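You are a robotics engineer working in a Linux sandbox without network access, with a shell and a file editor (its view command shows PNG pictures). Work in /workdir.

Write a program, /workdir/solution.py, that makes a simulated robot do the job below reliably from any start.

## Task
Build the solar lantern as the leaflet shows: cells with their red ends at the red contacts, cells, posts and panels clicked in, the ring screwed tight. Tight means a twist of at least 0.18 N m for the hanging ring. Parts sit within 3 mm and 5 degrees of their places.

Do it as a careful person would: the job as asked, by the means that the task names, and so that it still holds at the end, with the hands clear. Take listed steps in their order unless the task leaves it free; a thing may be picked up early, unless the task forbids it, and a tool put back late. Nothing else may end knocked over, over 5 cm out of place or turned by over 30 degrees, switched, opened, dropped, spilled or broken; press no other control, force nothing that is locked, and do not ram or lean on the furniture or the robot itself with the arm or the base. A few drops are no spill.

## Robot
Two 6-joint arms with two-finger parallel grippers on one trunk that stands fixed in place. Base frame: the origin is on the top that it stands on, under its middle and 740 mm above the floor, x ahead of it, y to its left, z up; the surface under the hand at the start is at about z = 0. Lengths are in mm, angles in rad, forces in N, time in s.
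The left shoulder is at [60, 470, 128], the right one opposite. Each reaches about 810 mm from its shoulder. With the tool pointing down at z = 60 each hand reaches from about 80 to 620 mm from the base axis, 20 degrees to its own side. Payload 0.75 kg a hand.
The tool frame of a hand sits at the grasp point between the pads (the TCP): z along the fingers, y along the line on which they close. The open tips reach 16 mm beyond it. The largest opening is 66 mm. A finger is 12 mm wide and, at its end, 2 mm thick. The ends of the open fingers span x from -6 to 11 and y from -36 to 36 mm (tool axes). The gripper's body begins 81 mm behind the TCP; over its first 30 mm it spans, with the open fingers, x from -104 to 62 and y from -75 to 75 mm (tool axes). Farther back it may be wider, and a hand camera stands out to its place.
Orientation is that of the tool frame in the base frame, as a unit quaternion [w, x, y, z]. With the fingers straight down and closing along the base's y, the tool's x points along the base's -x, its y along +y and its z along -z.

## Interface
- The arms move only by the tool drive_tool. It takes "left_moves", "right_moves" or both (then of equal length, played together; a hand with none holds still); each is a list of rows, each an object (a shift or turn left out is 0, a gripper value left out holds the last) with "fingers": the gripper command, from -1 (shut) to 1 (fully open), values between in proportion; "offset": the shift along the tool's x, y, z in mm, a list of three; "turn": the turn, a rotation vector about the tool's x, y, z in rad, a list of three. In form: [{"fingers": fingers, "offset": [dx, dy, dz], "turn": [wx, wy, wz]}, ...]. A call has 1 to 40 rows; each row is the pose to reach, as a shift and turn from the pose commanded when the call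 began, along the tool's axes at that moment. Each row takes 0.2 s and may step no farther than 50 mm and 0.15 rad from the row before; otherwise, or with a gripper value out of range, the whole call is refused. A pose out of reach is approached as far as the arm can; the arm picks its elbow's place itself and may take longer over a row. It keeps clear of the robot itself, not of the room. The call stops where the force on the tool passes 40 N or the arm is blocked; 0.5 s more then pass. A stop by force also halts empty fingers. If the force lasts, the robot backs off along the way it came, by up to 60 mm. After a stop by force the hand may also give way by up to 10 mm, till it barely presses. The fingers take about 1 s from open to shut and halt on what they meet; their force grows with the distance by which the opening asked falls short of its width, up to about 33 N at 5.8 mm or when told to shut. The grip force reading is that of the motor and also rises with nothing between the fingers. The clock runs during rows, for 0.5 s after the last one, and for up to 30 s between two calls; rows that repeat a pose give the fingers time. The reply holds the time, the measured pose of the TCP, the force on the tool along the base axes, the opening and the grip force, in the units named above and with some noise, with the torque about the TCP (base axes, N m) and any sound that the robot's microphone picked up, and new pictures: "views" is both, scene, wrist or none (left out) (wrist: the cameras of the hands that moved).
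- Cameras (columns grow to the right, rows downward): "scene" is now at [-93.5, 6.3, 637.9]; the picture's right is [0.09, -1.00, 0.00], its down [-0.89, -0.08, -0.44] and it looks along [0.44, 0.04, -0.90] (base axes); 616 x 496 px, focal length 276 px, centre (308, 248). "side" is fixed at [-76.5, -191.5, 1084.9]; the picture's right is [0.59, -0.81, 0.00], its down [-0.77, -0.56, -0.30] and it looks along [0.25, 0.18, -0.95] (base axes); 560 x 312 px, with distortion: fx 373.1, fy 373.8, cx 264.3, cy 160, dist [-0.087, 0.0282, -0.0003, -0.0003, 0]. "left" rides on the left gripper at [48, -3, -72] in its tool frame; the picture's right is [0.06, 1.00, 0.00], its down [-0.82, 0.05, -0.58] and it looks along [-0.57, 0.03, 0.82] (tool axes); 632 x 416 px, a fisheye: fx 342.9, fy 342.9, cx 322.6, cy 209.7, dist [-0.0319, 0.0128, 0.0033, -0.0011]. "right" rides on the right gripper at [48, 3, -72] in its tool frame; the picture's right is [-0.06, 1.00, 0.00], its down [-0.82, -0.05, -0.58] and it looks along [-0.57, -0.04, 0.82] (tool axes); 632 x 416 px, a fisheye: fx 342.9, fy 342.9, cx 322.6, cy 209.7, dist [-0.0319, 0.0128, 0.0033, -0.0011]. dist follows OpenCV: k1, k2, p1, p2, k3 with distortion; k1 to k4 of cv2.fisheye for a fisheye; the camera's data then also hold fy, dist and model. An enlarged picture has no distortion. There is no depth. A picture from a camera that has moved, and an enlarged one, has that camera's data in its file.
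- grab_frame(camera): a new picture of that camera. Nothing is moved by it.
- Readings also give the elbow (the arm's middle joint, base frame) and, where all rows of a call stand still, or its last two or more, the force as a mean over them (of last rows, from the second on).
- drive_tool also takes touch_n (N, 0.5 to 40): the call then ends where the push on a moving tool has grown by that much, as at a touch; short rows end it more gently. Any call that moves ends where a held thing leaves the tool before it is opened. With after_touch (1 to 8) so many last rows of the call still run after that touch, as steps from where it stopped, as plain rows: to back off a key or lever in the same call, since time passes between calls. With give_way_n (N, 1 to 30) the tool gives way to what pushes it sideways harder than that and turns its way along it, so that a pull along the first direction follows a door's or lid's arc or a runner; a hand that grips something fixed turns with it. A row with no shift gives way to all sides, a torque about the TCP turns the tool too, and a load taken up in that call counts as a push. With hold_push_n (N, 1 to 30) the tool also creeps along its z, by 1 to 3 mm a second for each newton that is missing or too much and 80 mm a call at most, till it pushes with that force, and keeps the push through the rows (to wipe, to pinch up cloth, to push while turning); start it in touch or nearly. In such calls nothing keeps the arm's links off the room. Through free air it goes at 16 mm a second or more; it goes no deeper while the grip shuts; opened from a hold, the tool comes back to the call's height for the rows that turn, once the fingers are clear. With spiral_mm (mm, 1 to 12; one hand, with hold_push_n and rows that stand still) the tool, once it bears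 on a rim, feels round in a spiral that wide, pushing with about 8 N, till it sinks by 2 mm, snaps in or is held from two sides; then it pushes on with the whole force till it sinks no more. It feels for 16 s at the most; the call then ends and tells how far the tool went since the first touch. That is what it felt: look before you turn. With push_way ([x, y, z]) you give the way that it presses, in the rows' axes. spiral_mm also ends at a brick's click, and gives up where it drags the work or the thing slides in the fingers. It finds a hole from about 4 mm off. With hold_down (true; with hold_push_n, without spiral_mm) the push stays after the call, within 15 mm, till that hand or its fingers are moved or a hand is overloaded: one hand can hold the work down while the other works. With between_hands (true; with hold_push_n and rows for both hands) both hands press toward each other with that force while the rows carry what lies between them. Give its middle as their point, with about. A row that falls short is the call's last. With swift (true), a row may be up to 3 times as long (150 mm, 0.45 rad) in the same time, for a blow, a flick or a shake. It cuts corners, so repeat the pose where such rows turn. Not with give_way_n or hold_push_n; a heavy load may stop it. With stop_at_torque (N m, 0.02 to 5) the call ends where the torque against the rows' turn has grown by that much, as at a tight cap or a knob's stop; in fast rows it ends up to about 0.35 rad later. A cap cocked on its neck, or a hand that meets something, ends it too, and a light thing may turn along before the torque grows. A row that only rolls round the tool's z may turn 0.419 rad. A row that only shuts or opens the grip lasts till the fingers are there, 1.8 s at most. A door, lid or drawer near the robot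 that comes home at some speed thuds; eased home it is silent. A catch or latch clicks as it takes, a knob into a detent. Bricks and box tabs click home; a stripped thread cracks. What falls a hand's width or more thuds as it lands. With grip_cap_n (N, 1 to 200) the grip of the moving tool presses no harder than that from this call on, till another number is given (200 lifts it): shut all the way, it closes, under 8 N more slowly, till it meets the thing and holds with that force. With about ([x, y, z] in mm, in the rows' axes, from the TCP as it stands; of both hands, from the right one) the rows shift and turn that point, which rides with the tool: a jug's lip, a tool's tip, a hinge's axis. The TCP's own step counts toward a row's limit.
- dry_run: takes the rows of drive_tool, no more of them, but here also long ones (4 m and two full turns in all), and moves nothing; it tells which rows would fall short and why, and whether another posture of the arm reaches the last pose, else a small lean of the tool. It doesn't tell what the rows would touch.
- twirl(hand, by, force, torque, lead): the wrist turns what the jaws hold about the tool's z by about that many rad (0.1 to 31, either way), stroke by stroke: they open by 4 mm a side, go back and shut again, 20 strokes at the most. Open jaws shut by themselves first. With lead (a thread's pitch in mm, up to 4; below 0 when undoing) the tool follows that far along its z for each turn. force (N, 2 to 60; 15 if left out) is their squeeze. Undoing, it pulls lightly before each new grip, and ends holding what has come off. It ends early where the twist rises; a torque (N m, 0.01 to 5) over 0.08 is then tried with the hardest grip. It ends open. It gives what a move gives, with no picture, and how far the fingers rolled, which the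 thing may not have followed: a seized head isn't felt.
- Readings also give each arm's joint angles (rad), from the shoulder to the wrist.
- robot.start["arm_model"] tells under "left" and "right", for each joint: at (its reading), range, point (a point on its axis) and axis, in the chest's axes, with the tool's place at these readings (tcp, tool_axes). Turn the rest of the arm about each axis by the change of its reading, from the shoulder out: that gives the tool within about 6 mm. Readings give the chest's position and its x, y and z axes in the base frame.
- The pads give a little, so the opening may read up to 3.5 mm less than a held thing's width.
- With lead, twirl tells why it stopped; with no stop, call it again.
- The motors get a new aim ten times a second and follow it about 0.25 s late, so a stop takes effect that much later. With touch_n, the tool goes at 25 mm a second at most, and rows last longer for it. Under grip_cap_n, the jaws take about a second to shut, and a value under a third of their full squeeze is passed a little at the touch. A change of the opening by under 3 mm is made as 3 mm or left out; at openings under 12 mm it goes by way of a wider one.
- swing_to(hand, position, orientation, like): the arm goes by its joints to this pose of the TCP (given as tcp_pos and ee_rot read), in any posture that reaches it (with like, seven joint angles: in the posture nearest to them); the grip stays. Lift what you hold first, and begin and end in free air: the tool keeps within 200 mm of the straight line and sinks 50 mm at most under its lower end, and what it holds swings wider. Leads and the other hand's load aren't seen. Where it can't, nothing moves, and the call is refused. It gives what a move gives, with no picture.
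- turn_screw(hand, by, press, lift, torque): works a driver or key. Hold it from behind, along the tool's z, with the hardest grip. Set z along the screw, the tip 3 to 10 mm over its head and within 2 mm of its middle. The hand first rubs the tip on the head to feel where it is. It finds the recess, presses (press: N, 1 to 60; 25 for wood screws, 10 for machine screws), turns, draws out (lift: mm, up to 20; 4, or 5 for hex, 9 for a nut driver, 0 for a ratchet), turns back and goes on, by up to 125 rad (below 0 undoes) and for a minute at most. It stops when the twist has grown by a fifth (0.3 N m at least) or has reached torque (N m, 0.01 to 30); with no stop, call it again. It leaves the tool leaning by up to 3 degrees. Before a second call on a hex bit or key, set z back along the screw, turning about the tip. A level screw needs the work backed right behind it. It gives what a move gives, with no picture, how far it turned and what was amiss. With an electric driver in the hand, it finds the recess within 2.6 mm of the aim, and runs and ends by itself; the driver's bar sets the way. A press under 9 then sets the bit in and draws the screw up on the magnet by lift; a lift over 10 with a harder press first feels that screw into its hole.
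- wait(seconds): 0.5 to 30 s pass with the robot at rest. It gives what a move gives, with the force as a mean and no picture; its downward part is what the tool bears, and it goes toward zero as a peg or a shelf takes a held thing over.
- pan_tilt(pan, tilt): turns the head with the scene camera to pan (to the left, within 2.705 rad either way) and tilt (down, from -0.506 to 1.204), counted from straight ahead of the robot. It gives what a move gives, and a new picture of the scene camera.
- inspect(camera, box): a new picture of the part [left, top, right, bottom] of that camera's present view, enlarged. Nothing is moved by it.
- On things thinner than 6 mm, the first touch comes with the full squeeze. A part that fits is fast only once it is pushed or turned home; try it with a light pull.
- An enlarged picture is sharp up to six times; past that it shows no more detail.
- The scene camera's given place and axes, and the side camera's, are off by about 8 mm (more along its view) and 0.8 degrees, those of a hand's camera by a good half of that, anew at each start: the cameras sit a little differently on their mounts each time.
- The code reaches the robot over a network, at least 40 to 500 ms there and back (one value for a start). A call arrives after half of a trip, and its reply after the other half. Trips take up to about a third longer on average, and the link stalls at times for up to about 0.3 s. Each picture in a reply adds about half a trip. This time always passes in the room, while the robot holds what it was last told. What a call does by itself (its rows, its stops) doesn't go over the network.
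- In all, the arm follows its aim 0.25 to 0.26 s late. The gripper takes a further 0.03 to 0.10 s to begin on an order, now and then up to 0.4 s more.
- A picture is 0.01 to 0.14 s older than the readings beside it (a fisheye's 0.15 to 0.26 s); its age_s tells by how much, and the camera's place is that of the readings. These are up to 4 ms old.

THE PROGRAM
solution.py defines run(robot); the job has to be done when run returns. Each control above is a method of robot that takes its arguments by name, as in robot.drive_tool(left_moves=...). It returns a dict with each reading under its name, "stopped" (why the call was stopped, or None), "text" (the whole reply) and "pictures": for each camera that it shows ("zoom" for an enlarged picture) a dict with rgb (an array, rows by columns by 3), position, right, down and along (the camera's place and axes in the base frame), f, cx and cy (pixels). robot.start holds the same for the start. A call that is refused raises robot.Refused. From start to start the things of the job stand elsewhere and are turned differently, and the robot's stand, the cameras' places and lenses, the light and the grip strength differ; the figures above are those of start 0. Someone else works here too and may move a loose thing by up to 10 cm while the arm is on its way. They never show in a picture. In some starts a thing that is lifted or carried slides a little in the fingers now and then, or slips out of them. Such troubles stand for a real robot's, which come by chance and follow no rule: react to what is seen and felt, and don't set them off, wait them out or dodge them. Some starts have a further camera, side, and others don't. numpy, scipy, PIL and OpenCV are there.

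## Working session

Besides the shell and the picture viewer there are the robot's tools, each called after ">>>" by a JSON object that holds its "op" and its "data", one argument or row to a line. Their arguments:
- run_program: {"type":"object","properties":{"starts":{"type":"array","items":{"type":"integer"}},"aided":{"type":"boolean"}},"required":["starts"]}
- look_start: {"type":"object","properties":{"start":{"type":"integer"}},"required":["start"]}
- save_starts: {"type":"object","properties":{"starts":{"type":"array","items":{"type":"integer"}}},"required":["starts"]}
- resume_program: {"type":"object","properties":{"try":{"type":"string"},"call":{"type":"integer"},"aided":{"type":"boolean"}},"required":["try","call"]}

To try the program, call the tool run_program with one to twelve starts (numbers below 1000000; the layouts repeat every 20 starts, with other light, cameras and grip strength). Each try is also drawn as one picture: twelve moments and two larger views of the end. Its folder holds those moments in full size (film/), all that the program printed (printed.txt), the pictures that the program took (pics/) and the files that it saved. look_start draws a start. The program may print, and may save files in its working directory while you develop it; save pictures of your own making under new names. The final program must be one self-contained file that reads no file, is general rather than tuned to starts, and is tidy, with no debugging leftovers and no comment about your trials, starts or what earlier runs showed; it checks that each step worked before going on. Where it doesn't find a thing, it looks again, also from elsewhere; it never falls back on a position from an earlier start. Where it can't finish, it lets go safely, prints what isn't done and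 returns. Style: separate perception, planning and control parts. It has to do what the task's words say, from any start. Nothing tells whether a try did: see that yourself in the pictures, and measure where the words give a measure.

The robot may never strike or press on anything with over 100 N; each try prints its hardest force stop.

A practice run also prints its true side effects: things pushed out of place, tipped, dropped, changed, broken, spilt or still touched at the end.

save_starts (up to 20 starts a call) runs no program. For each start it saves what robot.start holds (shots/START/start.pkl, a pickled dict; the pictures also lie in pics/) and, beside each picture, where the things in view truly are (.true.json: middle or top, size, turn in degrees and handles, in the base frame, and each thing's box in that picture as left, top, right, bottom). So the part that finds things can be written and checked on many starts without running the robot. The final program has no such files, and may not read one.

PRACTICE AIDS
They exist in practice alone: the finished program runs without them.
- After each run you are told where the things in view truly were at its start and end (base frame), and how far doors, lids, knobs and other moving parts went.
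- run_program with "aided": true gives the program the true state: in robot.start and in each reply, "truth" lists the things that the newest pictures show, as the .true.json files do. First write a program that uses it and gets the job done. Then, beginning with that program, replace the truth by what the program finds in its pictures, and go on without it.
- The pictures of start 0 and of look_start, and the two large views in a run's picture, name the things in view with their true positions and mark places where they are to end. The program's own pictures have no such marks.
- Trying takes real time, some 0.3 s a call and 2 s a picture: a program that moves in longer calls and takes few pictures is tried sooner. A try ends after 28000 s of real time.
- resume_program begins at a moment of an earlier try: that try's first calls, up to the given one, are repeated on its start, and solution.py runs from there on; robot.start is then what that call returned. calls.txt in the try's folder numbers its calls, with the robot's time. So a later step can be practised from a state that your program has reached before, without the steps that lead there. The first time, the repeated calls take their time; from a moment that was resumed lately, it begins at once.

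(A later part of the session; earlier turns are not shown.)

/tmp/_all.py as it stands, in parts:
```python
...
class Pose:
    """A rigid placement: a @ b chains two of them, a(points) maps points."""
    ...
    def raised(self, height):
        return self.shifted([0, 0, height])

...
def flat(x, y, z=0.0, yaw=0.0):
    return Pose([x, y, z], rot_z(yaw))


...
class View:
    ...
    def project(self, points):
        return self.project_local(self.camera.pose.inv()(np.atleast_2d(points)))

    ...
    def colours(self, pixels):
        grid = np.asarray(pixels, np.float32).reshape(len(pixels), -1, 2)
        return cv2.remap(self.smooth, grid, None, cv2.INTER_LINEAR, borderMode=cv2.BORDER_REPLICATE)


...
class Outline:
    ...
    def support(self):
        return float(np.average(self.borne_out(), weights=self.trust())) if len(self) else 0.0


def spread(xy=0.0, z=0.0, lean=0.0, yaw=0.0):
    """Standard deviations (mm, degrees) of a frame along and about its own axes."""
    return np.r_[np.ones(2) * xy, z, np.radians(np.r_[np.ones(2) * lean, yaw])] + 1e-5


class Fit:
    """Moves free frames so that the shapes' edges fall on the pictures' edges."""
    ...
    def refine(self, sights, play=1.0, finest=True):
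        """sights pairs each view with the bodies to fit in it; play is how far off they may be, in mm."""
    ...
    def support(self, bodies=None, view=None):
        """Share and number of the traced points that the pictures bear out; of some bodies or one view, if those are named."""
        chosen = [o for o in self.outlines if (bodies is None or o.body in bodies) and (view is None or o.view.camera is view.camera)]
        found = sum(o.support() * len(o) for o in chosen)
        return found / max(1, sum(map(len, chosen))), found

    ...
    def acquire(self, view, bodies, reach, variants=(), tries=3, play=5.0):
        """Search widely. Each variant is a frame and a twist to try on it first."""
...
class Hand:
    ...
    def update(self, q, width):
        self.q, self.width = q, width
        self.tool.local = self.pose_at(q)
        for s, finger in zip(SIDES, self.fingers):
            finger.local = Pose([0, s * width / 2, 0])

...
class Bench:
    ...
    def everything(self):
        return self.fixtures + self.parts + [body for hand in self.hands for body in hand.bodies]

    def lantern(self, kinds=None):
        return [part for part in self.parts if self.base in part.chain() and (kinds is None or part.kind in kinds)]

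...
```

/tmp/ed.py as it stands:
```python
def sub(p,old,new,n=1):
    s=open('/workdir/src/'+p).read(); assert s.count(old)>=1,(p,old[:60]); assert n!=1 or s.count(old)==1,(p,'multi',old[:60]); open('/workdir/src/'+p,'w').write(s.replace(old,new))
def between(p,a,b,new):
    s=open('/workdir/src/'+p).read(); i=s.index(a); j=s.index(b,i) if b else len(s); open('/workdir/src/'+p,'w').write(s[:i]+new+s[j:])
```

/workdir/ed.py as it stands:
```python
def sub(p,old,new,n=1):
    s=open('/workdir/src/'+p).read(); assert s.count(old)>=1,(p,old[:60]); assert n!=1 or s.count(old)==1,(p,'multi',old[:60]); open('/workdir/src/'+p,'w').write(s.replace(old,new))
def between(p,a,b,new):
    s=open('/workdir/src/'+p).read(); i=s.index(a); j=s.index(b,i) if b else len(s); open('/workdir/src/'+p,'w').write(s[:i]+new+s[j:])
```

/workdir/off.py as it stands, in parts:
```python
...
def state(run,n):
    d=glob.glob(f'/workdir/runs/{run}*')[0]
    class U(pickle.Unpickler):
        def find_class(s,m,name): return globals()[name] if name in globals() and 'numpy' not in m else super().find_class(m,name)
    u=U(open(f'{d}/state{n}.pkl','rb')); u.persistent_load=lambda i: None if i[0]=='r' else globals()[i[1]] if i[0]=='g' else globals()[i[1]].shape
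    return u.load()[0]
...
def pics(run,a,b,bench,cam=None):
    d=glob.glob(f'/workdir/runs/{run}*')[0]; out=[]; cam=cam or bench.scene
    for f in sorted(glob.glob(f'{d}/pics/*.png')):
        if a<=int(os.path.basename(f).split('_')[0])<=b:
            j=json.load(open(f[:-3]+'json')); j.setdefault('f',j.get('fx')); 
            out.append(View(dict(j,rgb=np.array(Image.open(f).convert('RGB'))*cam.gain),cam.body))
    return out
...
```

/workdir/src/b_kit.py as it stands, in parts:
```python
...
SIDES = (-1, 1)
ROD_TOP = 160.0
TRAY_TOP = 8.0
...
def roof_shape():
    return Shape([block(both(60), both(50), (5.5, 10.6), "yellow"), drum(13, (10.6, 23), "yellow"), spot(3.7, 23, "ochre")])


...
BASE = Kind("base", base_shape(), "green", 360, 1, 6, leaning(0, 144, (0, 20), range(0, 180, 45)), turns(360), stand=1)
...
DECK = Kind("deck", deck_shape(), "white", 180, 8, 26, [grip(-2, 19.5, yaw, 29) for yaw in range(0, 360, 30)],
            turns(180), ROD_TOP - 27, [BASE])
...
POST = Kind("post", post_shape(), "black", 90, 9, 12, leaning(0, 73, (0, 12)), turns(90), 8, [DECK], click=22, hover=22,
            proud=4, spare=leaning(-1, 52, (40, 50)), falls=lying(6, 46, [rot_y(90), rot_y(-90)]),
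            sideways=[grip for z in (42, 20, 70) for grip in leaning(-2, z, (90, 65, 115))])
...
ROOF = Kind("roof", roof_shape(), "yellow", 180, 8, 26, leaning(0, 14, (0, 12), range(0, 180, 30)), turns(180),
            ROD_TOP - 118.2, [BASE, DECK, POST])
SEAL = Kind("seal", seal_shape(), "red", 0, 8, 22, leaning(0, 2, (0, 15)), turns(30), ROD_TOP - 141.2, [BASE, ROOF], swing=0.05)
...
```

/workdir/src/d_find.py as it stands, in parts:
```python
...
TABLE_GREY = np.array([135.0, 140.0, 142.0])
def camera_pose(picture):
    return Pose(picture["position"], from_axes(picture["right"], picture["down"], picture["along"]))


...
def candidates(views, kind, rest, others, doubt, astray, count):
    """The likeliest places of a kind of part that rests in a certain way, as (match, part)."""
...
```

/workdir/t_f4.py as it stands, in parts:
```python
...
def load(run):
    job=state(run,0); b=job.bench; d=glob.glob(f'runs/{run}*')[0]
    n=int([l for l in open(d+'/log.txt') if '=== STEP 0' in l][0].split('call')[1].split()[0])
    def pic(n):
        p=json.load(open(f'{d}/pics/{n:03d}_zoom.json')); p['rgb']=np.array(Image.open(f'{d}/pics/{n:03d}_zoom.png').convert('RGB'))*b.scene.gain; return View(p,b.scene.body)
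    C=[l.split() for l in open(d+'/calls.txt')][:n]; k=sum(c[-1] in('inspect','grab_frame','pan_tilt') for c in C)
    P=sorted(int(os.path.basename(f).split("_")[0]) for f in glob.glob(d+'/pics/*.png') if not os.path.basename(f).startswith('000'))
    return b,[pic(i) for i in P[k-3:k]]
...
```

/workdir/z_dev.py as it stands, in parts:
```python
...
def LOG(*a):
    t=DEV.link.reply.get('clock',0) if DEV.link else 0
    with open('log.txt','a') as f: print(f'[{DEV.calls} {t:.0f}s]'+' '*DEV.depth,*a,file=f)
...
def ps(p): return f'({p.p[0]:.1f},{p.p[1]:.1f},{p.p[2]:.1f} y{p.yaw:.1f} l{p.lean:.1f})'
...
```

View /workdir/v/ends.png

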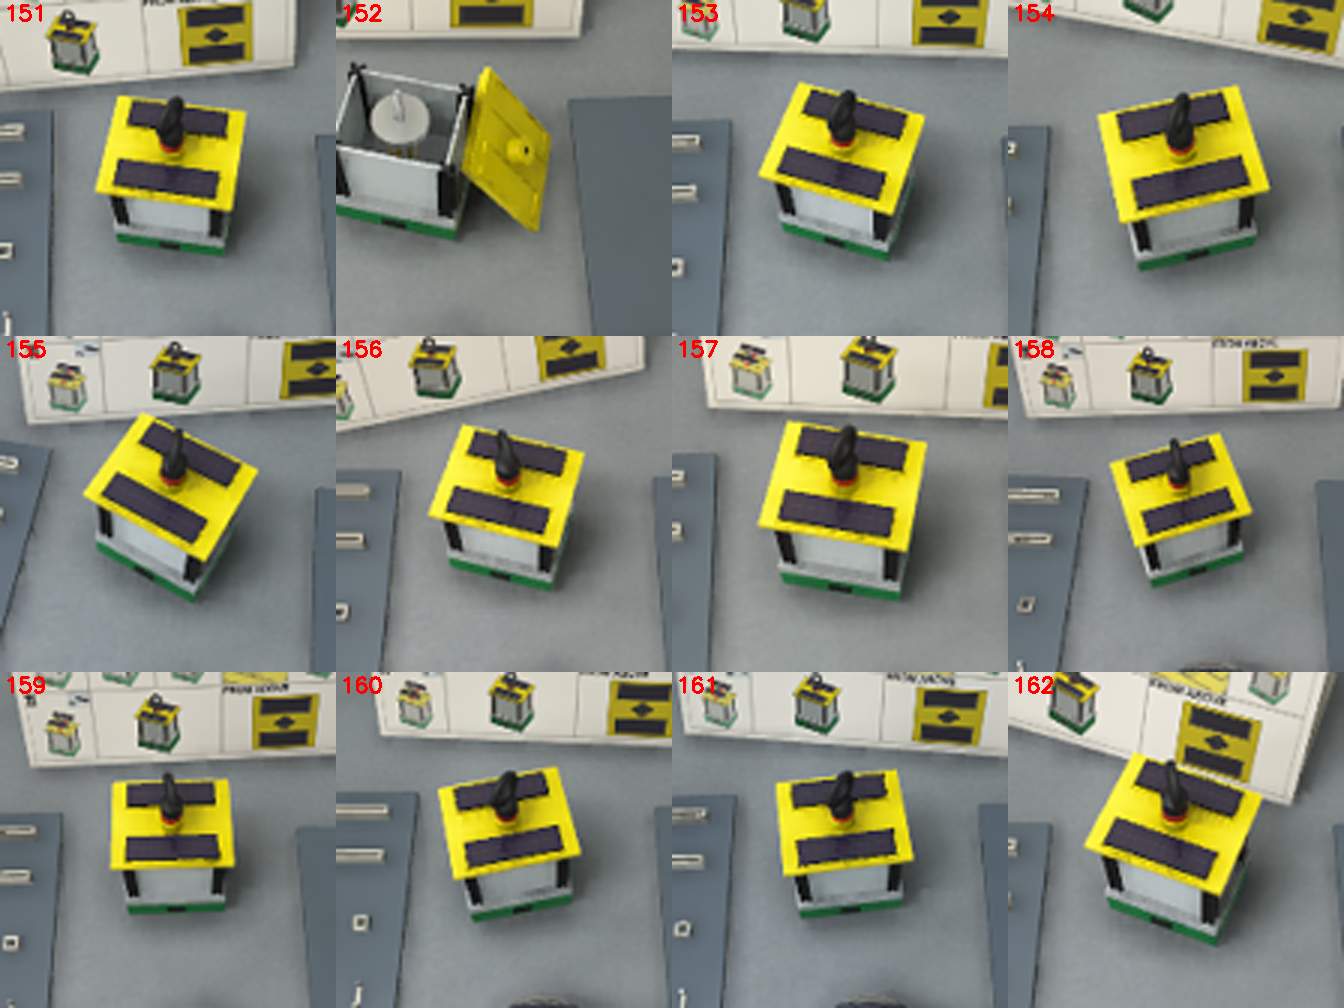

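```bash
cd /workdir && cp solution.py solution_059.py && sed -n 112,294p src/d_find.py
```

```text
# ---------------------------------------------------------------- perception: finding things


class Part(Body):
    def __init__(self, kind, pose):
        super().__init__(kind.shape, pose)
        self.kind = kind

    @property
    def toppled(self):
        return bool(self.pose.lean > 45)


def likeness(tones, wanted):
    """From 0 to 1, how like the wanted tones these are."""
    chroma = 0.13 + 0.3 * np.linalg.norm(wanted[..., 1:], axis=-1)
    miss = tones - wanted
    brightness = np.where(miss[..., 0] < 0, 0.42, 0.3)     # shadows darken
    return np.exp(-0.5 * ((miss[..., 0] / brightness) ** 2 + (miss[..., 1:] ** 2).sum(-1) / chroma ** 2))


def filling(view, body, others):
    """How well the colours inside a body's outline match its paints."""
    pixels = view.project(body.pose(body.shape.vertices))
    low, high = np.maximum(pixels.min(0), 0), np.minimum(pixels.max(0), [view.width - 1, view.height - 1])
    if (high - low).min() < 3:
        return 0.0
    grid = np.stack(np.meshgrid(*np.linspace(low, high, 36).T), -1).reshape(-1, 2)
    eye, rays = view.camera.pose.p, view.rays(grid)
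    depth, wanted, spreads, met = cast([body] + [b for b in others if b is not body], eye, rays)
    shown = (met == 0) & (eye[2] + depth * rays[:, 2] > body.shape.rack)
    if shown.sum() < 10:
        return 0.0
    seen, wanted = tone(view.colours(grid[shown])[:, 0]), wanted[shown]
    even = np.abs(seen[:, 0] - wanted[:, 0] - np.median(seen[:, 0] - wanted[:, 0])) < 0.15 * spreads[shown]
    return float(likeness(seen, wanted).mean() * (0.4 + 0.6 * even.mean()))


def in_workspace(points):
    return (points[..., 0] > -60) & (points[..., 0] < 620) & (np.abs(points[..., 1]) < 480)


def yaw_variants(body, angles):
    """Twists that turn a body about the vertical."""
    return [(body, np.r_[0, 0, 0, body.pose.R[2] * np.radians(a)]) for a in angles if a]


def redness(view, part, pose):
    """How red the picture is where the part's red pieces would be."""
    pieces = [solid.vertices.mean(0) for solid in part.shape.solids if solid.paint in ("red", "rust")]
    return tone(view.colours(view.project(pose(pieces)))[:, 0])[:, 1].mean()


def patches(view, kind, others, astray):
    """The pixels that have a kind's colour and show no known body, and by how much what lies there is raised.

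    A part that has gone astray may also lie on one of the broad ones."""
    grid = np.stack(np.meshgrid(np.arange(0, view.width, 4), np.arange(0, view.height, 4)), -1).reshape(-1, 2)
    key = tone(0.85 * np.array(PAINTS[kind.key][:3]))
    grid = grid[(likeness(tone(view.colours(grid)[:, 0]), key) > 0.3) & in_workspace(view.on_level(grid, TRAY_TOP))]
    eye, rays = view.camera.pose.p, view.rays(grid)
    depth, expected, _, met = cast(others, eye, rays)
    broad = np.array([astray and isinstance(body, Part) and body.kind in (BASE, DECK, ROOF) for body in others] + [False])
    free = (met < 0) | (broad[met] & (likeness(expected, key) < 0.25))
    return grid[free], np.where(met < 0, 0, eye[2] + np.minimum(depth, 1e4) * rays[:, 2] - TRAY_TOP)[free]


def sweep(view, kind, rest, others, astray):
    """Slide a kind's outline, turned every way, over each patch of a view that may show it.

    Returns (score, pose) of the likeliest places."""
    middle = rest(kind.shape.centre * [1, 1, 0] + [0, 0, np.median(kind.shape.skin[:, 2])])
    grid, raised = patches(view, kind, others, astray)
    cells, members, counts = np.unique(grid // (4 * SLIDE), axis=0, return_inverse=True, return_counts=True)
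    period = np.clip(kind.period if rest.lean < 1 else 180, 1, 180)
    step = np.clip(900 / np.ptp(rest(kind.shape.vertices), axis=0)[:2].max(), 6, 23)
    found = []
    for cell in np.flatnonzero(counts > 3):
        anchor, lift = (cells[cell] + 0.5) * 4 * SLIDE, np.median(raised[members.ravel() == cell])
        for yaw in np.linspace(-period / 2, period / 2, int(period / step) + 1, endpoint=False):
            def lying_at(pixel):
                return Pose(view.on_level(pixel, middle[2] + lift)[0] - rot_z(yaw) @ middle, rot_z(yaw)) @ rest

            trial = Body(kind.shape, lying_at(anchor))
            for score, shift in Fit({trial: spread()}, others if lift else []).shifts(view, [trial], 2 * SLIDE, 3)[1]:
                if np.abs(grid - (anchor + shift)).max(1).min() < 14:
                    found.append((score, lying_at(anchor + shift)))
    return found


def confirm(view, part, others, doubt=0.7, lean=0.3):
    """Fit a part that lies within some millimetres of where it is placed; returns how well it matches."""
    def refined(play):
        return Fit({part: standing(part, 10, doubt, 15, lean)}, others).refine([(view, [part])], play)

    refined(6.0)
    if part.kind.period > 180:
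        part.local = max([part.local, part.local @ flat(0, 0, 0, 180)], key=lambda pose: redness(view, part, pose))
    share, count = refined(2.0).support()
    return share * min(1.0, count / 15) * np.sqrt(filling(view, part, others))


def standing(part, across, height, yaw, lean=0.3):
    """How far a part that rests on something level may be from where it is believed to be."""
    level = spread(across, height, lean, yaw * (part.kind.period > 0)).reshape(2, 3)
    return np.sqrt(level ** 2 @ part.pose.R ** 2).ravel() + np.radians([0, 0, 0, part.kind.wobble, 0, 0])


def facing(views, body):
    """The view that shows a body nearest to its middle."""
    return min(views, key=lambda view: np.linalg.norm(view.project(body.centre) - [view.width / 2, view.height / 2]))


def overlap(a, b):
    return min(one.shape.clearance(one.pose.inv()(two.pose(two.shape.skin))).min() for one, two in ((a, b), (b, a))) < 2


def mistakable(body, part):
    """Whether a body could be taken for a part, at least when it is half hidden."""
    return isinstance(body, Part) and (body.kind is part.kind or {body.kind, part.kind} <= set(PANES))


def in_line(view, part, others):
    """Whether a view shows a known part of this sort just where it shows this one."""
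    eye = view.camera.pose.p
    sights = [unit(body.centre - eye) for body in others if mistakable(body, part)]
    return any(np.linalg.norm(np.cross(sight, part.centre - eye)) < 6 for sight in sights)


def exposure(view, part, others):
    """From 0 to 1, whether a view shows enough of a part to know it by. The panes differ in width alone and have to show whole."""
    points, eye = part.pose(part.shape.skin), view.camera.pose.p
    unhidden = cast(others, eye, unit(points - eye))[0] > np.linalg.norm(points - eye, axis=1)
    shown = view.inside(view.project(points)) & (unhidden | (points[:, 2] < part.shape.rack))
    return float(np.interp(shown.mean(), (0.8, 0.97) if part.kind in PANES else (0.25, 0.65), (0, 1)))


def recognise(view, part, others, doubt, lean):
    """Fit a part that is supposed to lie somewhere. Returns how well the view shows that it is this very part."""
    match = confirm(view, part, others, doubt, lean) * exposure(view, part, others) * (not in_line(view, part, others))
    if part.kind is NARROW_PANE and match > part.kind.match:
        # Its outline also fits on either end of a wide pane.
        overhang = WIDE_PANE.shape.vertices[:, 0].max() - NARROW_PANE.shape.vertices[:, 0].max()
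        rivals = [Part(WIDE_PANE, part.pose @ flat(side * overhang, 0, 0)) for side in SIDES]
        return match * all(recognise(view, rival, others, doubt, lean) < match - 0.02 for rival in rivals)
    return match


def candidates(views, kind, rest, others, doubt, astray, count):
    """The likeliest places of a kind of part that rests in a certain way, as (match, part)."""
    places = [(score, Part(kind, pose), view) for view in views for score, pose in sweep(view, kind, rest, others, astray)]
    places = [(score * filling(view, part, others) * exposure(view, part, others), part, view)
              for score, part, view in sorted(places, key=lambda entry: -entry[0])[:200]]
    tried = []
    for promise, part, view in sorted(places, key=lambda entry: -entry[0]):
        new = all(np.linalg.norm(part.centre - other.centre) > (20 if match > 0.55 else 4) for match, other in tried)
        if new and promise > 0 and len(tried) < count:
            tried.append((recognise(view, part, others, doubt, 5 if astray else 0.3), part))
    return tried


def find_parts(views, kinds, others, doubt=0.7, astray=False):
    """Look for one part for each entry of kinds; returns those that were found.

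    Parts that have gone astray may have toppled, or lie askew."""
    found, missing = [], list(kinds)
    leaflets = [body for body in others if body.shape is LEAFLET.shape]

    def new(part):
        twins = [body for body in others if mistakable(body, part) and np.linalg.norm(body.centre - part.centre) < 20]
        return not any(overlap(part, other) for other in found + leaflets + twins)

    for effort in (4, 10):
        tried = [entry for kind in dict.fromkeys(missing)
                 for rest in [flat(0, 0, kind.rest)] + [fall.raised(TRAY_TOP / 2) for fall in kind.falls if astray]
                 for entry in candidates(views, kind, rest, others + found, doubt, astray, effort + 2 * missing.count(kind))]
        for match, part in sorted(tried, key=lambda entry: -entry[0]):
            if match > part.kind.match and part.kind in missing and new(part):
                missing.remove(part.kind)
                found.append(part)
    return found
```

```bash
cd /workdir && sed -n 160,199p src/b_kit.py; grep -n "def roof_shape" -A14 src/b_kit.py; grep -n "def lying" -A8 src/b_kit.py; grep -n "def leaning" -A8 src/b_kit.py; grep -n "def grip" -A8 src/b_kit.py; cat src/x_drop.py x_drop.py 2>/dev/null | head -60; ls runs/059_start152/pics | awk -F_ '$1>=840' | sort -n | grep png | tr '\n' ' '
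```

```text
    return [rot_z(a) for a in np.arange(0, 360, step)]


def leaning(x, z, tilts, yaws=(0,)):
    """Grips x off a part's middle, on either side, with the wrist leaning outward and the lowest fingertip corner at z."""
    return [grip(s * x, z + 5 * np.sin(np.radians(tilt)), yaw, s * tilt)
            for yaw in yaws for tilt in tilts for s in (SIDES if x or tilt else (1,))]


def lying(height, middle, turns):
    """Poses of a toppled part, whose axis has its middle at some height over the work top."""
    return [Pose([0, 0, height], R) @ Pose([0, 0, -middle]) for R in turns]


@dataclass(eq=False)
class Kind:
    name: str
    shape: Shape
    key: str            # the paint by which it is spotted
    period: float       # it looks the same after a turn by so many degrees; 0 if it is round
    rest: float         # height of its frame as it waits on a tray
    width: float = 0.0  # across the grip
    grips: list = field(default_factory=list)
    alike: tuple = ()   # turns in its own frame that make no difference to the build
    entry: float = 0.0  # height over its seat at which it first meets the lantern
    marks: tuple = ()   # the kinds of part by which its seat is sighted
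    click: float = 0.0  # the hardest push, in N, that its click fit may take; 0 if it has none
    hover: float = 10.0  # height over its entry from which it is sighted
    proud: float = 2.5  # height over its seat at which it may stop when lowered
    spare: list = field(default_factory=list)   # grips for where the usual ones won't do
    falls: list = field(default_factory=list)   # its poses when it has toppled
    sideways: list = field(default_factory=list)    # grips from above for when it has toppled
    match: float = 0.42     # how well a picture has to match it for it to count as found
    swing: float = 1.0      # how prone it is to swing between the fingers
    wobble: float = 0.0     # by how many degrees it may lean about its length as it waits
    stand: float = 0.0  # height of its frame on the bare work top; None if it would topple there

    @property
    def upright(self):
        return [] if self.stand is None else [flat(0, 0, self.stand)]
91:def roof_shape():
92-    return Shape([block(both(60), both(50), (5.5, 10.6), "yellow"), drum(13, (10.6, 23), "yellow"), spot(3.7, 23, "ochre")])
93-
94-
95-def seal_shape():
96-    return Shape([drum(11, (0, 8), "red"), spot(3.7, 8, "hole")])
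97-
98-
99-def ring_shape():
100-    section = circle(4, 0, 12) + [14.9, 0, 0]
101-    turns = [section @ rot_y(a).T + HOOP for a in np.linspace(0, 360, 19)]
102-    hoop = [Solid(a, b, "black", smooth=True, rims=(False, False)) for a, b in zip(turns, turns[1:])]
103-    return Shape(hoop + [drum(11, (0, 14), "black")])
104-
105-
169:def lying(height, middle, turns):
170-    """Poses of a toppled part, whose axis has its middle at some height over the work top."""
171-    return [Pose([0, 0, height], R) @ Pose([0, 0, -middle]) for R in turns]
172-
173-
174-@dataclass(eq=False)
175-class Kind:
176-    name: str
177-    shape: Shape
163:def leaning(x, z, tilts, yaws=(0,)):
164-    """Grips x off a part's middle, on either side, with the wrist leaning outward and the lowest fingertip corner at z."""
165-    return [grip(s * x, z + 5 * np.sin(np.radians(tilt)), yaw, s * tilt)
166-            for yaw in yaws for tilt in tilts for s in (SIDES if x or tilt else (1,))]
167-
168-
169-def lying(height, middle, turns):
170-    """Poses of a toppled part, whose axis has its middle at some height over the work top."""
171-    return [Pose([0, 0, height], R) @ Pose([0, 0, -middle]) for R in turns]
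153:def grip(x, z, yaw=0.0, tilt=0.0):
154-    """The tool's pose in a part's frame: fingertips at height z, and x along yaw from its middle."""
155-    R = hand_down(yaw, tilt)
156-    return Pose(rot_z(yaw) @ [x, 0, z] - R @ FINGERTIP, R)
157-
158-
159-def turns(step):
160-    return [rot_z(a) for a in np.arange(0, 360, step)]
161-
import random
DROPS=tuple(random.sample([0,1,2,3,4,5,6,7,8],2)+random.sample([13,14,16,17],1)+[15]); ROWS=(4,17); DEV.armed=False; DEV.dropped=set(); DEV.lost=None
_insert=Builder.insert
def insert(job,hand,seat):
    DEV.armed=job.done in DROPS and job.done not in DEV.dropped and not job.setbacks; DEV.step=job.done
    try: return _insert(job,hand,seat)
    finally: DEV.armed=False
Builder.insert=insert
_call2=Link.call
def call2(self,name,**k):
    side=next((s for s in ('left','right') if s+'_moves' in k),None)
    if DEV.armed and name=='drive_tool' and len(k[side+'_moves'])>16:
        DEV.armed=False; DEV.dropped.add(DEV.step); hand=next(h for h in self.hands if h.side==side)
        n=random.randint(*ROWS); rows=[dict(r) for r in k[side+'_moves'][:n+1]]
        rows[n-2]['fingers']=min(1,2*(hand.width+7)/WIDEST-1)
        _call2(self,name,**{side+'_moves':rows}); LOG('DROP',hand.load.kind.name,'row',n,ps(hand.load.pose)); DEV.lost=hand.load.kind
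        r=_call2(self,name,**{side+'_moves':[{'fingers':-1}]})
        return dict(r,stopped='the held thing left the tool')
    return _call2(self,name,**k)
Link.call=call2
_survey=Bench.survey
def survey(b,*a):
    _survey(b,*a)
    if DEV.lost:
        b.scene.view(); T=DEV.truth or []; T=T['things'] if isinstance(T,dict) else T
        LOG('LANDED',[(x['centre'],x['yaw'],x['tilt'],x['foot_top_z']) for x in T if DEV.lost.name.split()[-1].lower() in x['name'].lower()],'seen',[ps(p.pose) for p in b.loose(DEV.lost)]); DEV.lost=None
Bench.survey=survey
842_right.png 847_right.png 851_zoom.png 852_zoom.png 854_zoom.png 855_zoom.png 856_zoom.png 857_zoom.png 858_zoom.png 859_zoom.png 863_right.png 867_right.png 872_left.png 878_right.png 882_right.png 886_zoom.png 887_zoom.png 889_zoom.png 890_zoom.png 891_zoom.png 892_zoom.png 893_zoom.png 894_zoom.png 898_right.png 902_zoom.png 903_zoom.png 905_zoom.png 906_zoom.png 907_zoom.png 908_zoom.png 909_zoom.png 910_zoom.png 915_right.png 919_right.png 924_left.png 929_right.png 933_right.png 937_zoom.png 938_zoom.png 940_zoom.png 941_zoom.png 942_zoom.png 943_zoom.png 944_zoom.png 945_zoom.png 950_right.png 954_right.png 959_left.png 964_right.png 968_right.png 972_zoom.png 973_zoom.png 975_zoom.png 976_zoom.png 977_zoom.png 978_zoom.png 979_zoom.png 980_zoom.png 985_right.png 989_right.png 994_left.png 999_right.png 1003_right.png 1007_zoom.png 1008_zoom.png 1010_zoom.png 1011_zoom.png 1012_zoom.png 1013_zoom.png 1014_zoom.png 1015_zoom.png 1020_right.png 1024_right.png 1029_left.png 1034_right.png 1038_right.png 1042_zoom.png 1043_zoom.png 
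```

```bash
cd /workdir && cat off.py; cat t_fa.py | head -50; sed -n 1,56p src/d_find.py; cat runs/059_start152/pics/855_zoom.json
```

```text
"""offline: exec this, then job=state('019',15)"""
import sys,os,glob; sys.path.insert(0,'/workdir')
exec(open('/workdir/dev.py').read())
_keep=(Fit.refine,Fit.acquire,find_parts,match_ends)
exec(open('/workdir/z_dev.py').read()); Fit.refine,Fit.acquire,find_parts,match_ends=_keep
def state(run,n):
    d=glob.glob(f'/workdir/runs/{run}*')[0]
    class U(pickle.Unpickler):
        def find_class(s,m,name): return globals()[name] if name in globals() and 'numpy' not in m else super().find_class(m,name)
    u=U(open(f'{d}/state{n}.pkl','rb')); u.persistent_load=lambda i: None if i[0]=='r' else globals()[i[1]] if i[0]=='g' else globals()[i[1]].shape
    return u.load()[0]
def snap(path):
    class U(pickle.Unpickler):
        def find_class(s,m,name): return globals()[name] if name in globals() and 'numpy' not in m else super().find_class(m,name)
    u=U(open(path,'rb')); u.persistent_load=lambda i: None if i[0]=='r' else globals()[i[1]] if i[0]=='g' else globals()[i[1]].shape
    return u.load()
Bench.track=_track; Fit.merit=_merit; Bench.fit_lantern=_fl
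def pics(run,a,b,bench,cam=None):
    d=glob.glob(f'/workdir/runs/{run}*')[0]; out=[]; cam=cam or bench.scene
    for f in sorted(glob.glob(f'{d}/pics/*.png')):
        if a<=int(os.path.basename(f).split('_')[0])<=b:
            j=json.load(open(f[:-3]+'json')); j.setdefault('f',j.get('fx')); 
            out.append(View(dict(j,rgb=np.array(Image.open(f).convert('RGB'))*cam.gain),cam.body))
    return out
def pics_at(run,calls,cam):
    d=glob.glob(f'/workdir/runs/{run}*')[0]
    L=[l.split() for l in open(d+'/calls.txt') if l[0].isdigit()]
    idx=[int(l[0]) for l in L if l[3] in ('inspect','grab_frame','pan_tilt')]
    F=sorted((f for f in glob.glob(f'{d}/pics/*.png') if not os.path.basename(f).startswith('000_')),key=lambda f:int(os.path.basename(f).split('_')[0]))
    out=[]
    for c in calls:
        f=F[idx.index(c)]; j=json.load(open(f[:-3]+'json')); j.setdefault('f',j.get('fx'))
        out.append(View(dict(j,rgb=np.array(Image.open(f).convert('RGB'))*cam.gain),cam.body))
    return out
exec(open('/workdir/off.py').read()); LOG=lambda *a:None
import re
for run in sys.argv[1:]:
    L=open(glob.glob(f'runs/{run}*')[0]+'/log.txt').read().split('\n')
    try: j0=state(run,0)
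    except Exception: continue
    for i,l in enumerate(L):
        if 'LANDED' not in l: continue
        k=max(j for j in range(i) if re.search(r'=== STEP \d+r',L[j])); st=re.search(r'STEP (\d+r\d+)',L[k])[1]
        s=max(j for j in range(i) if '> survey' in L[j]); c0=int(L[s][1:].split()[0])
        f=[j for j in range(s,i) if 'found' in L[j]][-1]; n=len(re.search(r'\[([\d, ]+)\]',L[f][10:])[1].split(',')); c1=int(L[f][1:].split()[0])
        job=state(run,st); b=job.bench; kind=STEPS[job.done][0]
        for h,h0 in zip(b.hands,j0.bench.hands): h.update(h0.q,h0.width)
        views=pics_at(run,[c0+1,c0+2,c0+3]+list(range(c1-(n-3)+1,c1+1)),b.scene)
        for p in [p for p in b.loose() if not b.still_there(views[:3],p)]: b.lose(p)
        t=time.time(); r=find_parts(views,b.missing(),b.everything(),astray=True)
        tr=re.findall(r'\(\[([-\d., ]+)\]',l)
        old=re.sub(r'.*\] ','',L[f])
        print(run,st,kind.name,'| true',tr[:1] if kind not in (POST,CELL) else [x for x in tr if abs(float(x.split(',')[2])-55)>3 and float(x.split(',')[2])<70],'| old',old[:70],'| new',[(p.kind.name,p.centre.round().tolist(),round(p.pose.lean)) for p in r],f'{time.time()-t:.0f}s',flush=True)


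# ---------------------------------------------------------------- perception: cameras and their calibration

TABLE_GREY = np.array([135.0, 140.0, 142.0])


def camera_pose(picture):
    return Pose(picture["position"], from_axes(picture["right"], picture["down"], picture["along"]))


class Camera:
    """One of the robot's cameras, with its colours balanced on the bare table."""

    def __init__(self, link, name, body):
        self.link, self.name, self.body = link, name, body
        self.whole = View(link.robot.start["pictures"][name], body)
        self.gain = np.ones(3)

    def balance(self, around, others):
        view = self.view()
        points = np.array(around) * [1, 1, 0] + np.vstack([circle(r, 0) for r in (80, 95, 110)])
        pixels = view.project(points)
        bare = view.inside(pixels, 3) & (cast(others, self.body.pose.p, view.rays(pixels))[3] < 0)
        if bare.sum() > 10:
            self.gain = self.gain * TABLE_GREY / np.median(view.colours(pixels[bare])[:, 0], axis=0)

    def view(self, points=None, margin=12):
        """A new picture, enlarged to the given points if that shows them better."""
        box = None
        if points is not None:
            size = np.array([self.whole.width, self.whole.height])
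            pixels = np.clip(self.whole.project(points), 0, size)
            middle, half = (pixels.min(0) + pixels.max(0)) / 2, np.maximum(np.ptp(pixels, axis=0) / 2 + margin, 40)
            box = np.r_[np.maximum(middle - half, 0), np.minimum(middle + half, size)].astype(int)
        if box is None or max(box[2:] - box[:2]) > 440:
            picture = self.link.call("grab_frame", camera=self.name)["pictures"][self.name]
        else:
            picture = self.link.call("inspect", camera=self.name, box=box.tolist())["pictures"]["zoom"]
        return View(dict(picture, rgb=picture["rgb"] * self.gain), self.body)


def corners_of(bodies):
    return np.vstack([body.pose(body.shape.vertices) for body in bodies])


@dataclass
class Sighting:
    """A landmark's pose in a camera's frame; hand is None for the scene camera."""
    hand: object
    q: np.ndarray
    landmark: Body
    seen: Pose
    whitening: np.ndarray


{"position": [-94.8, -0.0, 632.3], "right": [-0.0011, -1.0, 0.0], "down": [-0.9134, 0.001, -0.407], "along": [0.407, -0.0004, -0.9134], "f": 817.6, "cx": -54.4, "cy": 223.6, "age_s": 0.081}
```

```bash
cd /workdir && python3 - <<'EOF'
import cv2,numpy as np
ims=[cv2.imread(f'runs/059_start152/pics/{n}.png') for n in ('855_zoom','856_zoom','857_zoom','859_zoom','863_right','867_right')]
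print([i.shape for i in ims])
ims=[cv2.resize(i,(450,int(450*i.shape[0]/i.shape[1]))) for i in ims]
H=max(i.shape[0] for i in ims); ims=[np.pad(i,((0,H-i.shape[0]),(0,0),(0,0))) for i in ims]
cv2.imwrite('v/a.png',np.vstack([np.hstack(ims[:3]),np.hstack(ims[3:])]))
EOF
```

```text
[(496, 616, 3), (496, 616, 3), (496, 616, 3), (496, 616, 3), (416, 632, 3), (416, 632, 3)]
```

View /workdir/v/a.png

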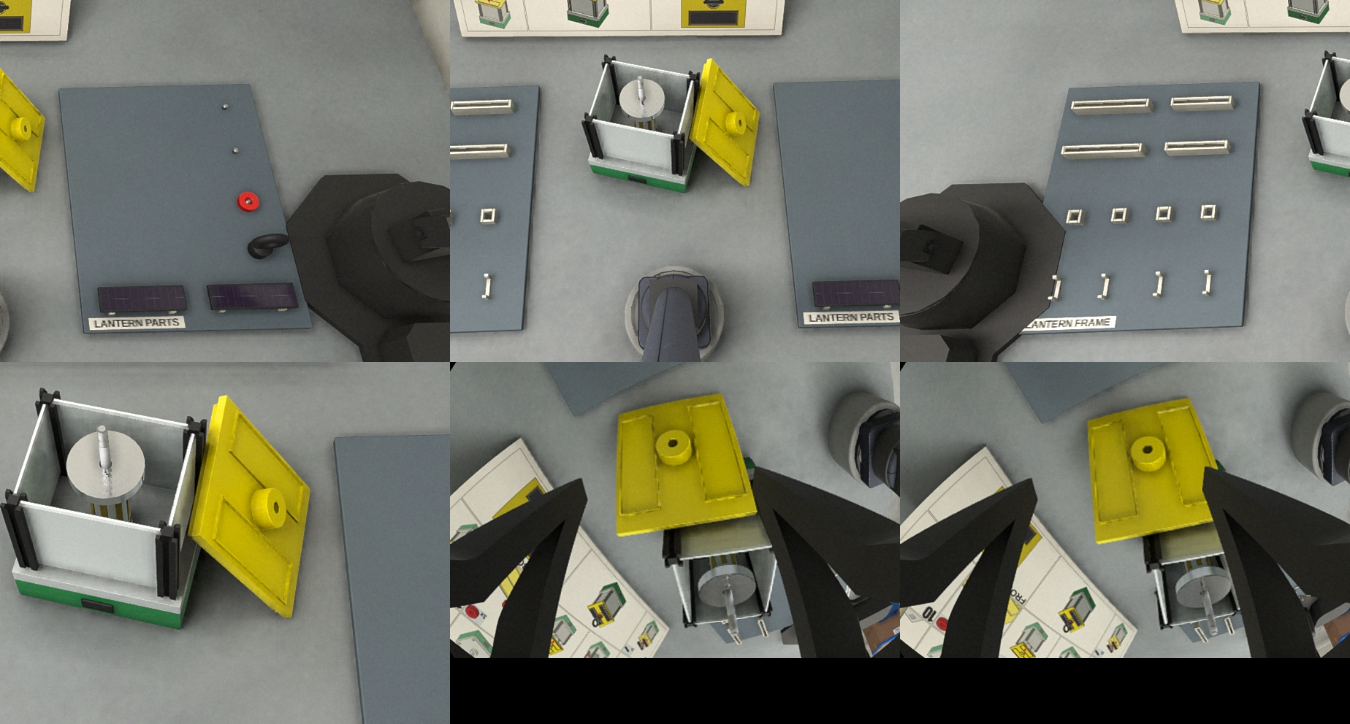

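```bash
cd /workdir && cat > /tmp/p.py <<'EOF'
from ed import *
sub('b_kit.py', '''@dataclass(eq=False)
class Kind:''', '''def propped(shape, angles):
    """Poses of a flat part that stands on one of its edges and leans on something."""
    turns = [about(s * angle) for angle in angles for about in (rot_x, rot_y) for s in SIDES]
    return [Pose([0, 0, -(shape.vertices @ R[2]).min()], R) for R in turns]


@dataclass(eq=False)
class Kind:''')
sub('b_kit.py', '''    sideways: list = field(default_factory=list)    # grips''', '''    props: list = field(default_factory=list)   # its poses when it has come to lean on something
    sideways: list = field(default_factory=list)    # grips''')
sub('b_kit.py', "            ROD_TOP - 118.2, [BASE, DECK, POST])", "            ROD_TOP - 118.2, [BASE, DECK, POST], props=propped(roof_shape(), (20, 38, 54, 68)))")
sub('d_find.py', "[fall.raised(TRAY_TOP / 2) for fall in kind.falls if astray]", "[fall.raised(TRAY_TOP / 2) for fall in kind.falls + kind.props if astray]")
EOF
PYTHONPATH=. python3 /tmp/p.py; cat > t_lean.py <<'EOF'
exec(open('/workdir/off.py').read()); LOG=lambda *a:None
job=state('057_start139',13); b=job.bench
j=json.load(open('runs/059_start152/pics/855_zoom.json'))
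b.scene.body.local=camera_pose(j); b.scene.gain=np.ones(3)
j0=state('057_start139',0)
for h,h0 in zip(b.hands,j0.bench.hands): h.update(h0.q,h0.width)
b.base.local=flat(203,28,1,-105)
b.parts=[p for p in b.parts if p in b.lantern()]
b.fixtures=b.fixtures[:3]
views=pics('059_start152',855,859,b)
px=views[1].project(np.array([[100,100,0.]])); b.scene.gain=TABLE_GREY/views[1].colours(px)[0,0]; print(b.scene.gain)
views=pics('059_start152',855,859,b); views=views[:3]+views[4:]
f=Fit({b.scene.body:spread(8,8,1,1)},b.everything()); f.acquire(views[-1],b.lantern(),60); f.refine([(views[-1],b.lantern())],2.0); print(f.support())
others=b.everything()
for rest in [flat(0,0,8)]+[p.raised(4) for p in ROOF.props]:
    t=time.time(); r=candidates(views,ROOF,rest,others,0.7,True,6)
    print(round(rest.lean),np.round(rest.R[:,2],1),f'{time.time()-t:.1f}s',[(round(m,2),ps(p.pose)) for m,p in sorted(r,key=lambda e:-e[0])[:2]],flush=True)
EOF
python3 t_lean.py
```

```text
[0.84 0.86 0.89]
(0.7287106317946482, 1211.8457806745)
0 [0. 0. 1.] 2.9s [(np.float64(0.19), '(230.0,-63.6,8.1 y49.7 l20.2)'), (np.float64(0.19), '(234.5,-60.9,7.7 y50.2 l18.1)')]
20 [0.  0.3 0.9] 3.0s [(np.float64(0.23), '(206.0,-50.8,14.9 y-12.6 l9.6)'), (np.float64(0.15), '(232.8,-67.9,12.4 y49.7 l22.0)')]
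20 [ 0.  -0.3  0.9] 3.0s [(np.float64(0.55), '(211.1,-59.1,41.2 y-12.4 l48.1)'), (np.float64(0.36), '(220.7,-61.9,21.3 y63.3 l46.1)')]
20 [-0.3  0.   0.9] 3.0s [(np.float64(0.64), '(207.0,-58.4,48.4 y76.4 l55.9)'), (np.float64(0.61), '(206.4,-58.3,49.6 y76.7 l56.0)')]
20 [0.3 0.  0.9] 3.1s [(np.float64(0.54), '(211.6,-58.8,40.9 y-13.3 l47.2)'), (np.float64(0.27), '(222.6,-56.4,18.2 y-13.0 l35.7)')]
38 [0.  0.6 0.8] 3.0s [(np.float64(0.25), '(223.2,-72.0,23.7 y42.2 l54.3)'), (np.float64(0.24), '(216.3,-41.2,34.0 y76.9 l36.3)')]
38 [ 0.  -0.6  0.8] 3.0s [(np.float64(0.59), '(216.4,-62.0,28.3 y-13.0 l49.5)'), (np.float64(0.23), '(252.9,-50.9,31.0 y35.0 l40.9)')]
38 [-0.6  0.   0.8] 2.8s [(np.float64(0.66), '(205.7,-59.1,49.1 y78.4 l57.2)'), (np.float64(0.58), '(203.6,-57.7,55.1 y77.0 l56.3)')]
38 [0.6 0.  0.8] 2.5s [(np.float64(0.66), '(206.3,-59.3,48.0 y-101.5 l57.2)'), (np.float64(0.21), '(239.8,-39.6,37.5 y-48.6 l31.1)')]
54 [0.  0.8 0.6] 2.6s [(np.float64(0.46), '(214.5,-70.1,35.3 y30.4 l69.7)'), (np.float64(0.36), '(226.4,-70.8,25.2 y26.8 l70.7)')]
54 [ 0.  -0.8  0.6] 2.5s [(np.float64(0.57), '(207.6,-58.4,47.8 y-12.4 l48.6)'), (np.float64(0.33), '(252.1,-53.8,39.3 y38.2 l48.2)')]
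54 [-0.8  0.   0.6] 2.5s [(np.float64(0.56), '(202.9,-57.5,56.4 y77.0 l56.4)'), (np.float64(0.37), '(216.9,-58.0,34.4 y73.5 l54.7)')]
54 [0.8 0.  0.6] 2.2s [(np.float64(0.57), '(202.3,-57.4,57.6 y-102.9 l56.4)'), (np.float64(0.34), '(247.9,-52.2,49.1 y-49.7 l51.7)')]
68 [0.  0.9 0.4] 2.7s [(np.float64(0.44), '(210.4,-69.7,58.6 y24.0 l78.1)'), (np.float64(0.44), '(209.7,-69.4,59.7 y24.1 l78.0)')]
68 [ 0.  -0.9  0.4] 2.6s [(np.float64(0.31), '(210.7,-60.0,40.2 y-4.8 l58.2)'), (np.float64(0.31), '(212.7,-53.3,49.9 y-7.6 l54.4)')]
68 [-0.9  0.   0.4] 2.5s [(np.float64(0.56), '(201.9,-57.3,58.3 y77.1 l56.5)'), (np.float64(0.45), '(206.9,-61.6,42.6 y82.3 l59.5)')]
68 [0.9 0.  0.4] 2.4s [(np.float64(0.58), '(201.7,-57.2,58.8 y-102.9 l56.5)'), (np.float64(0.23), '(210.7,-75.1,53.6 y-83.0 l63.6)')]
```

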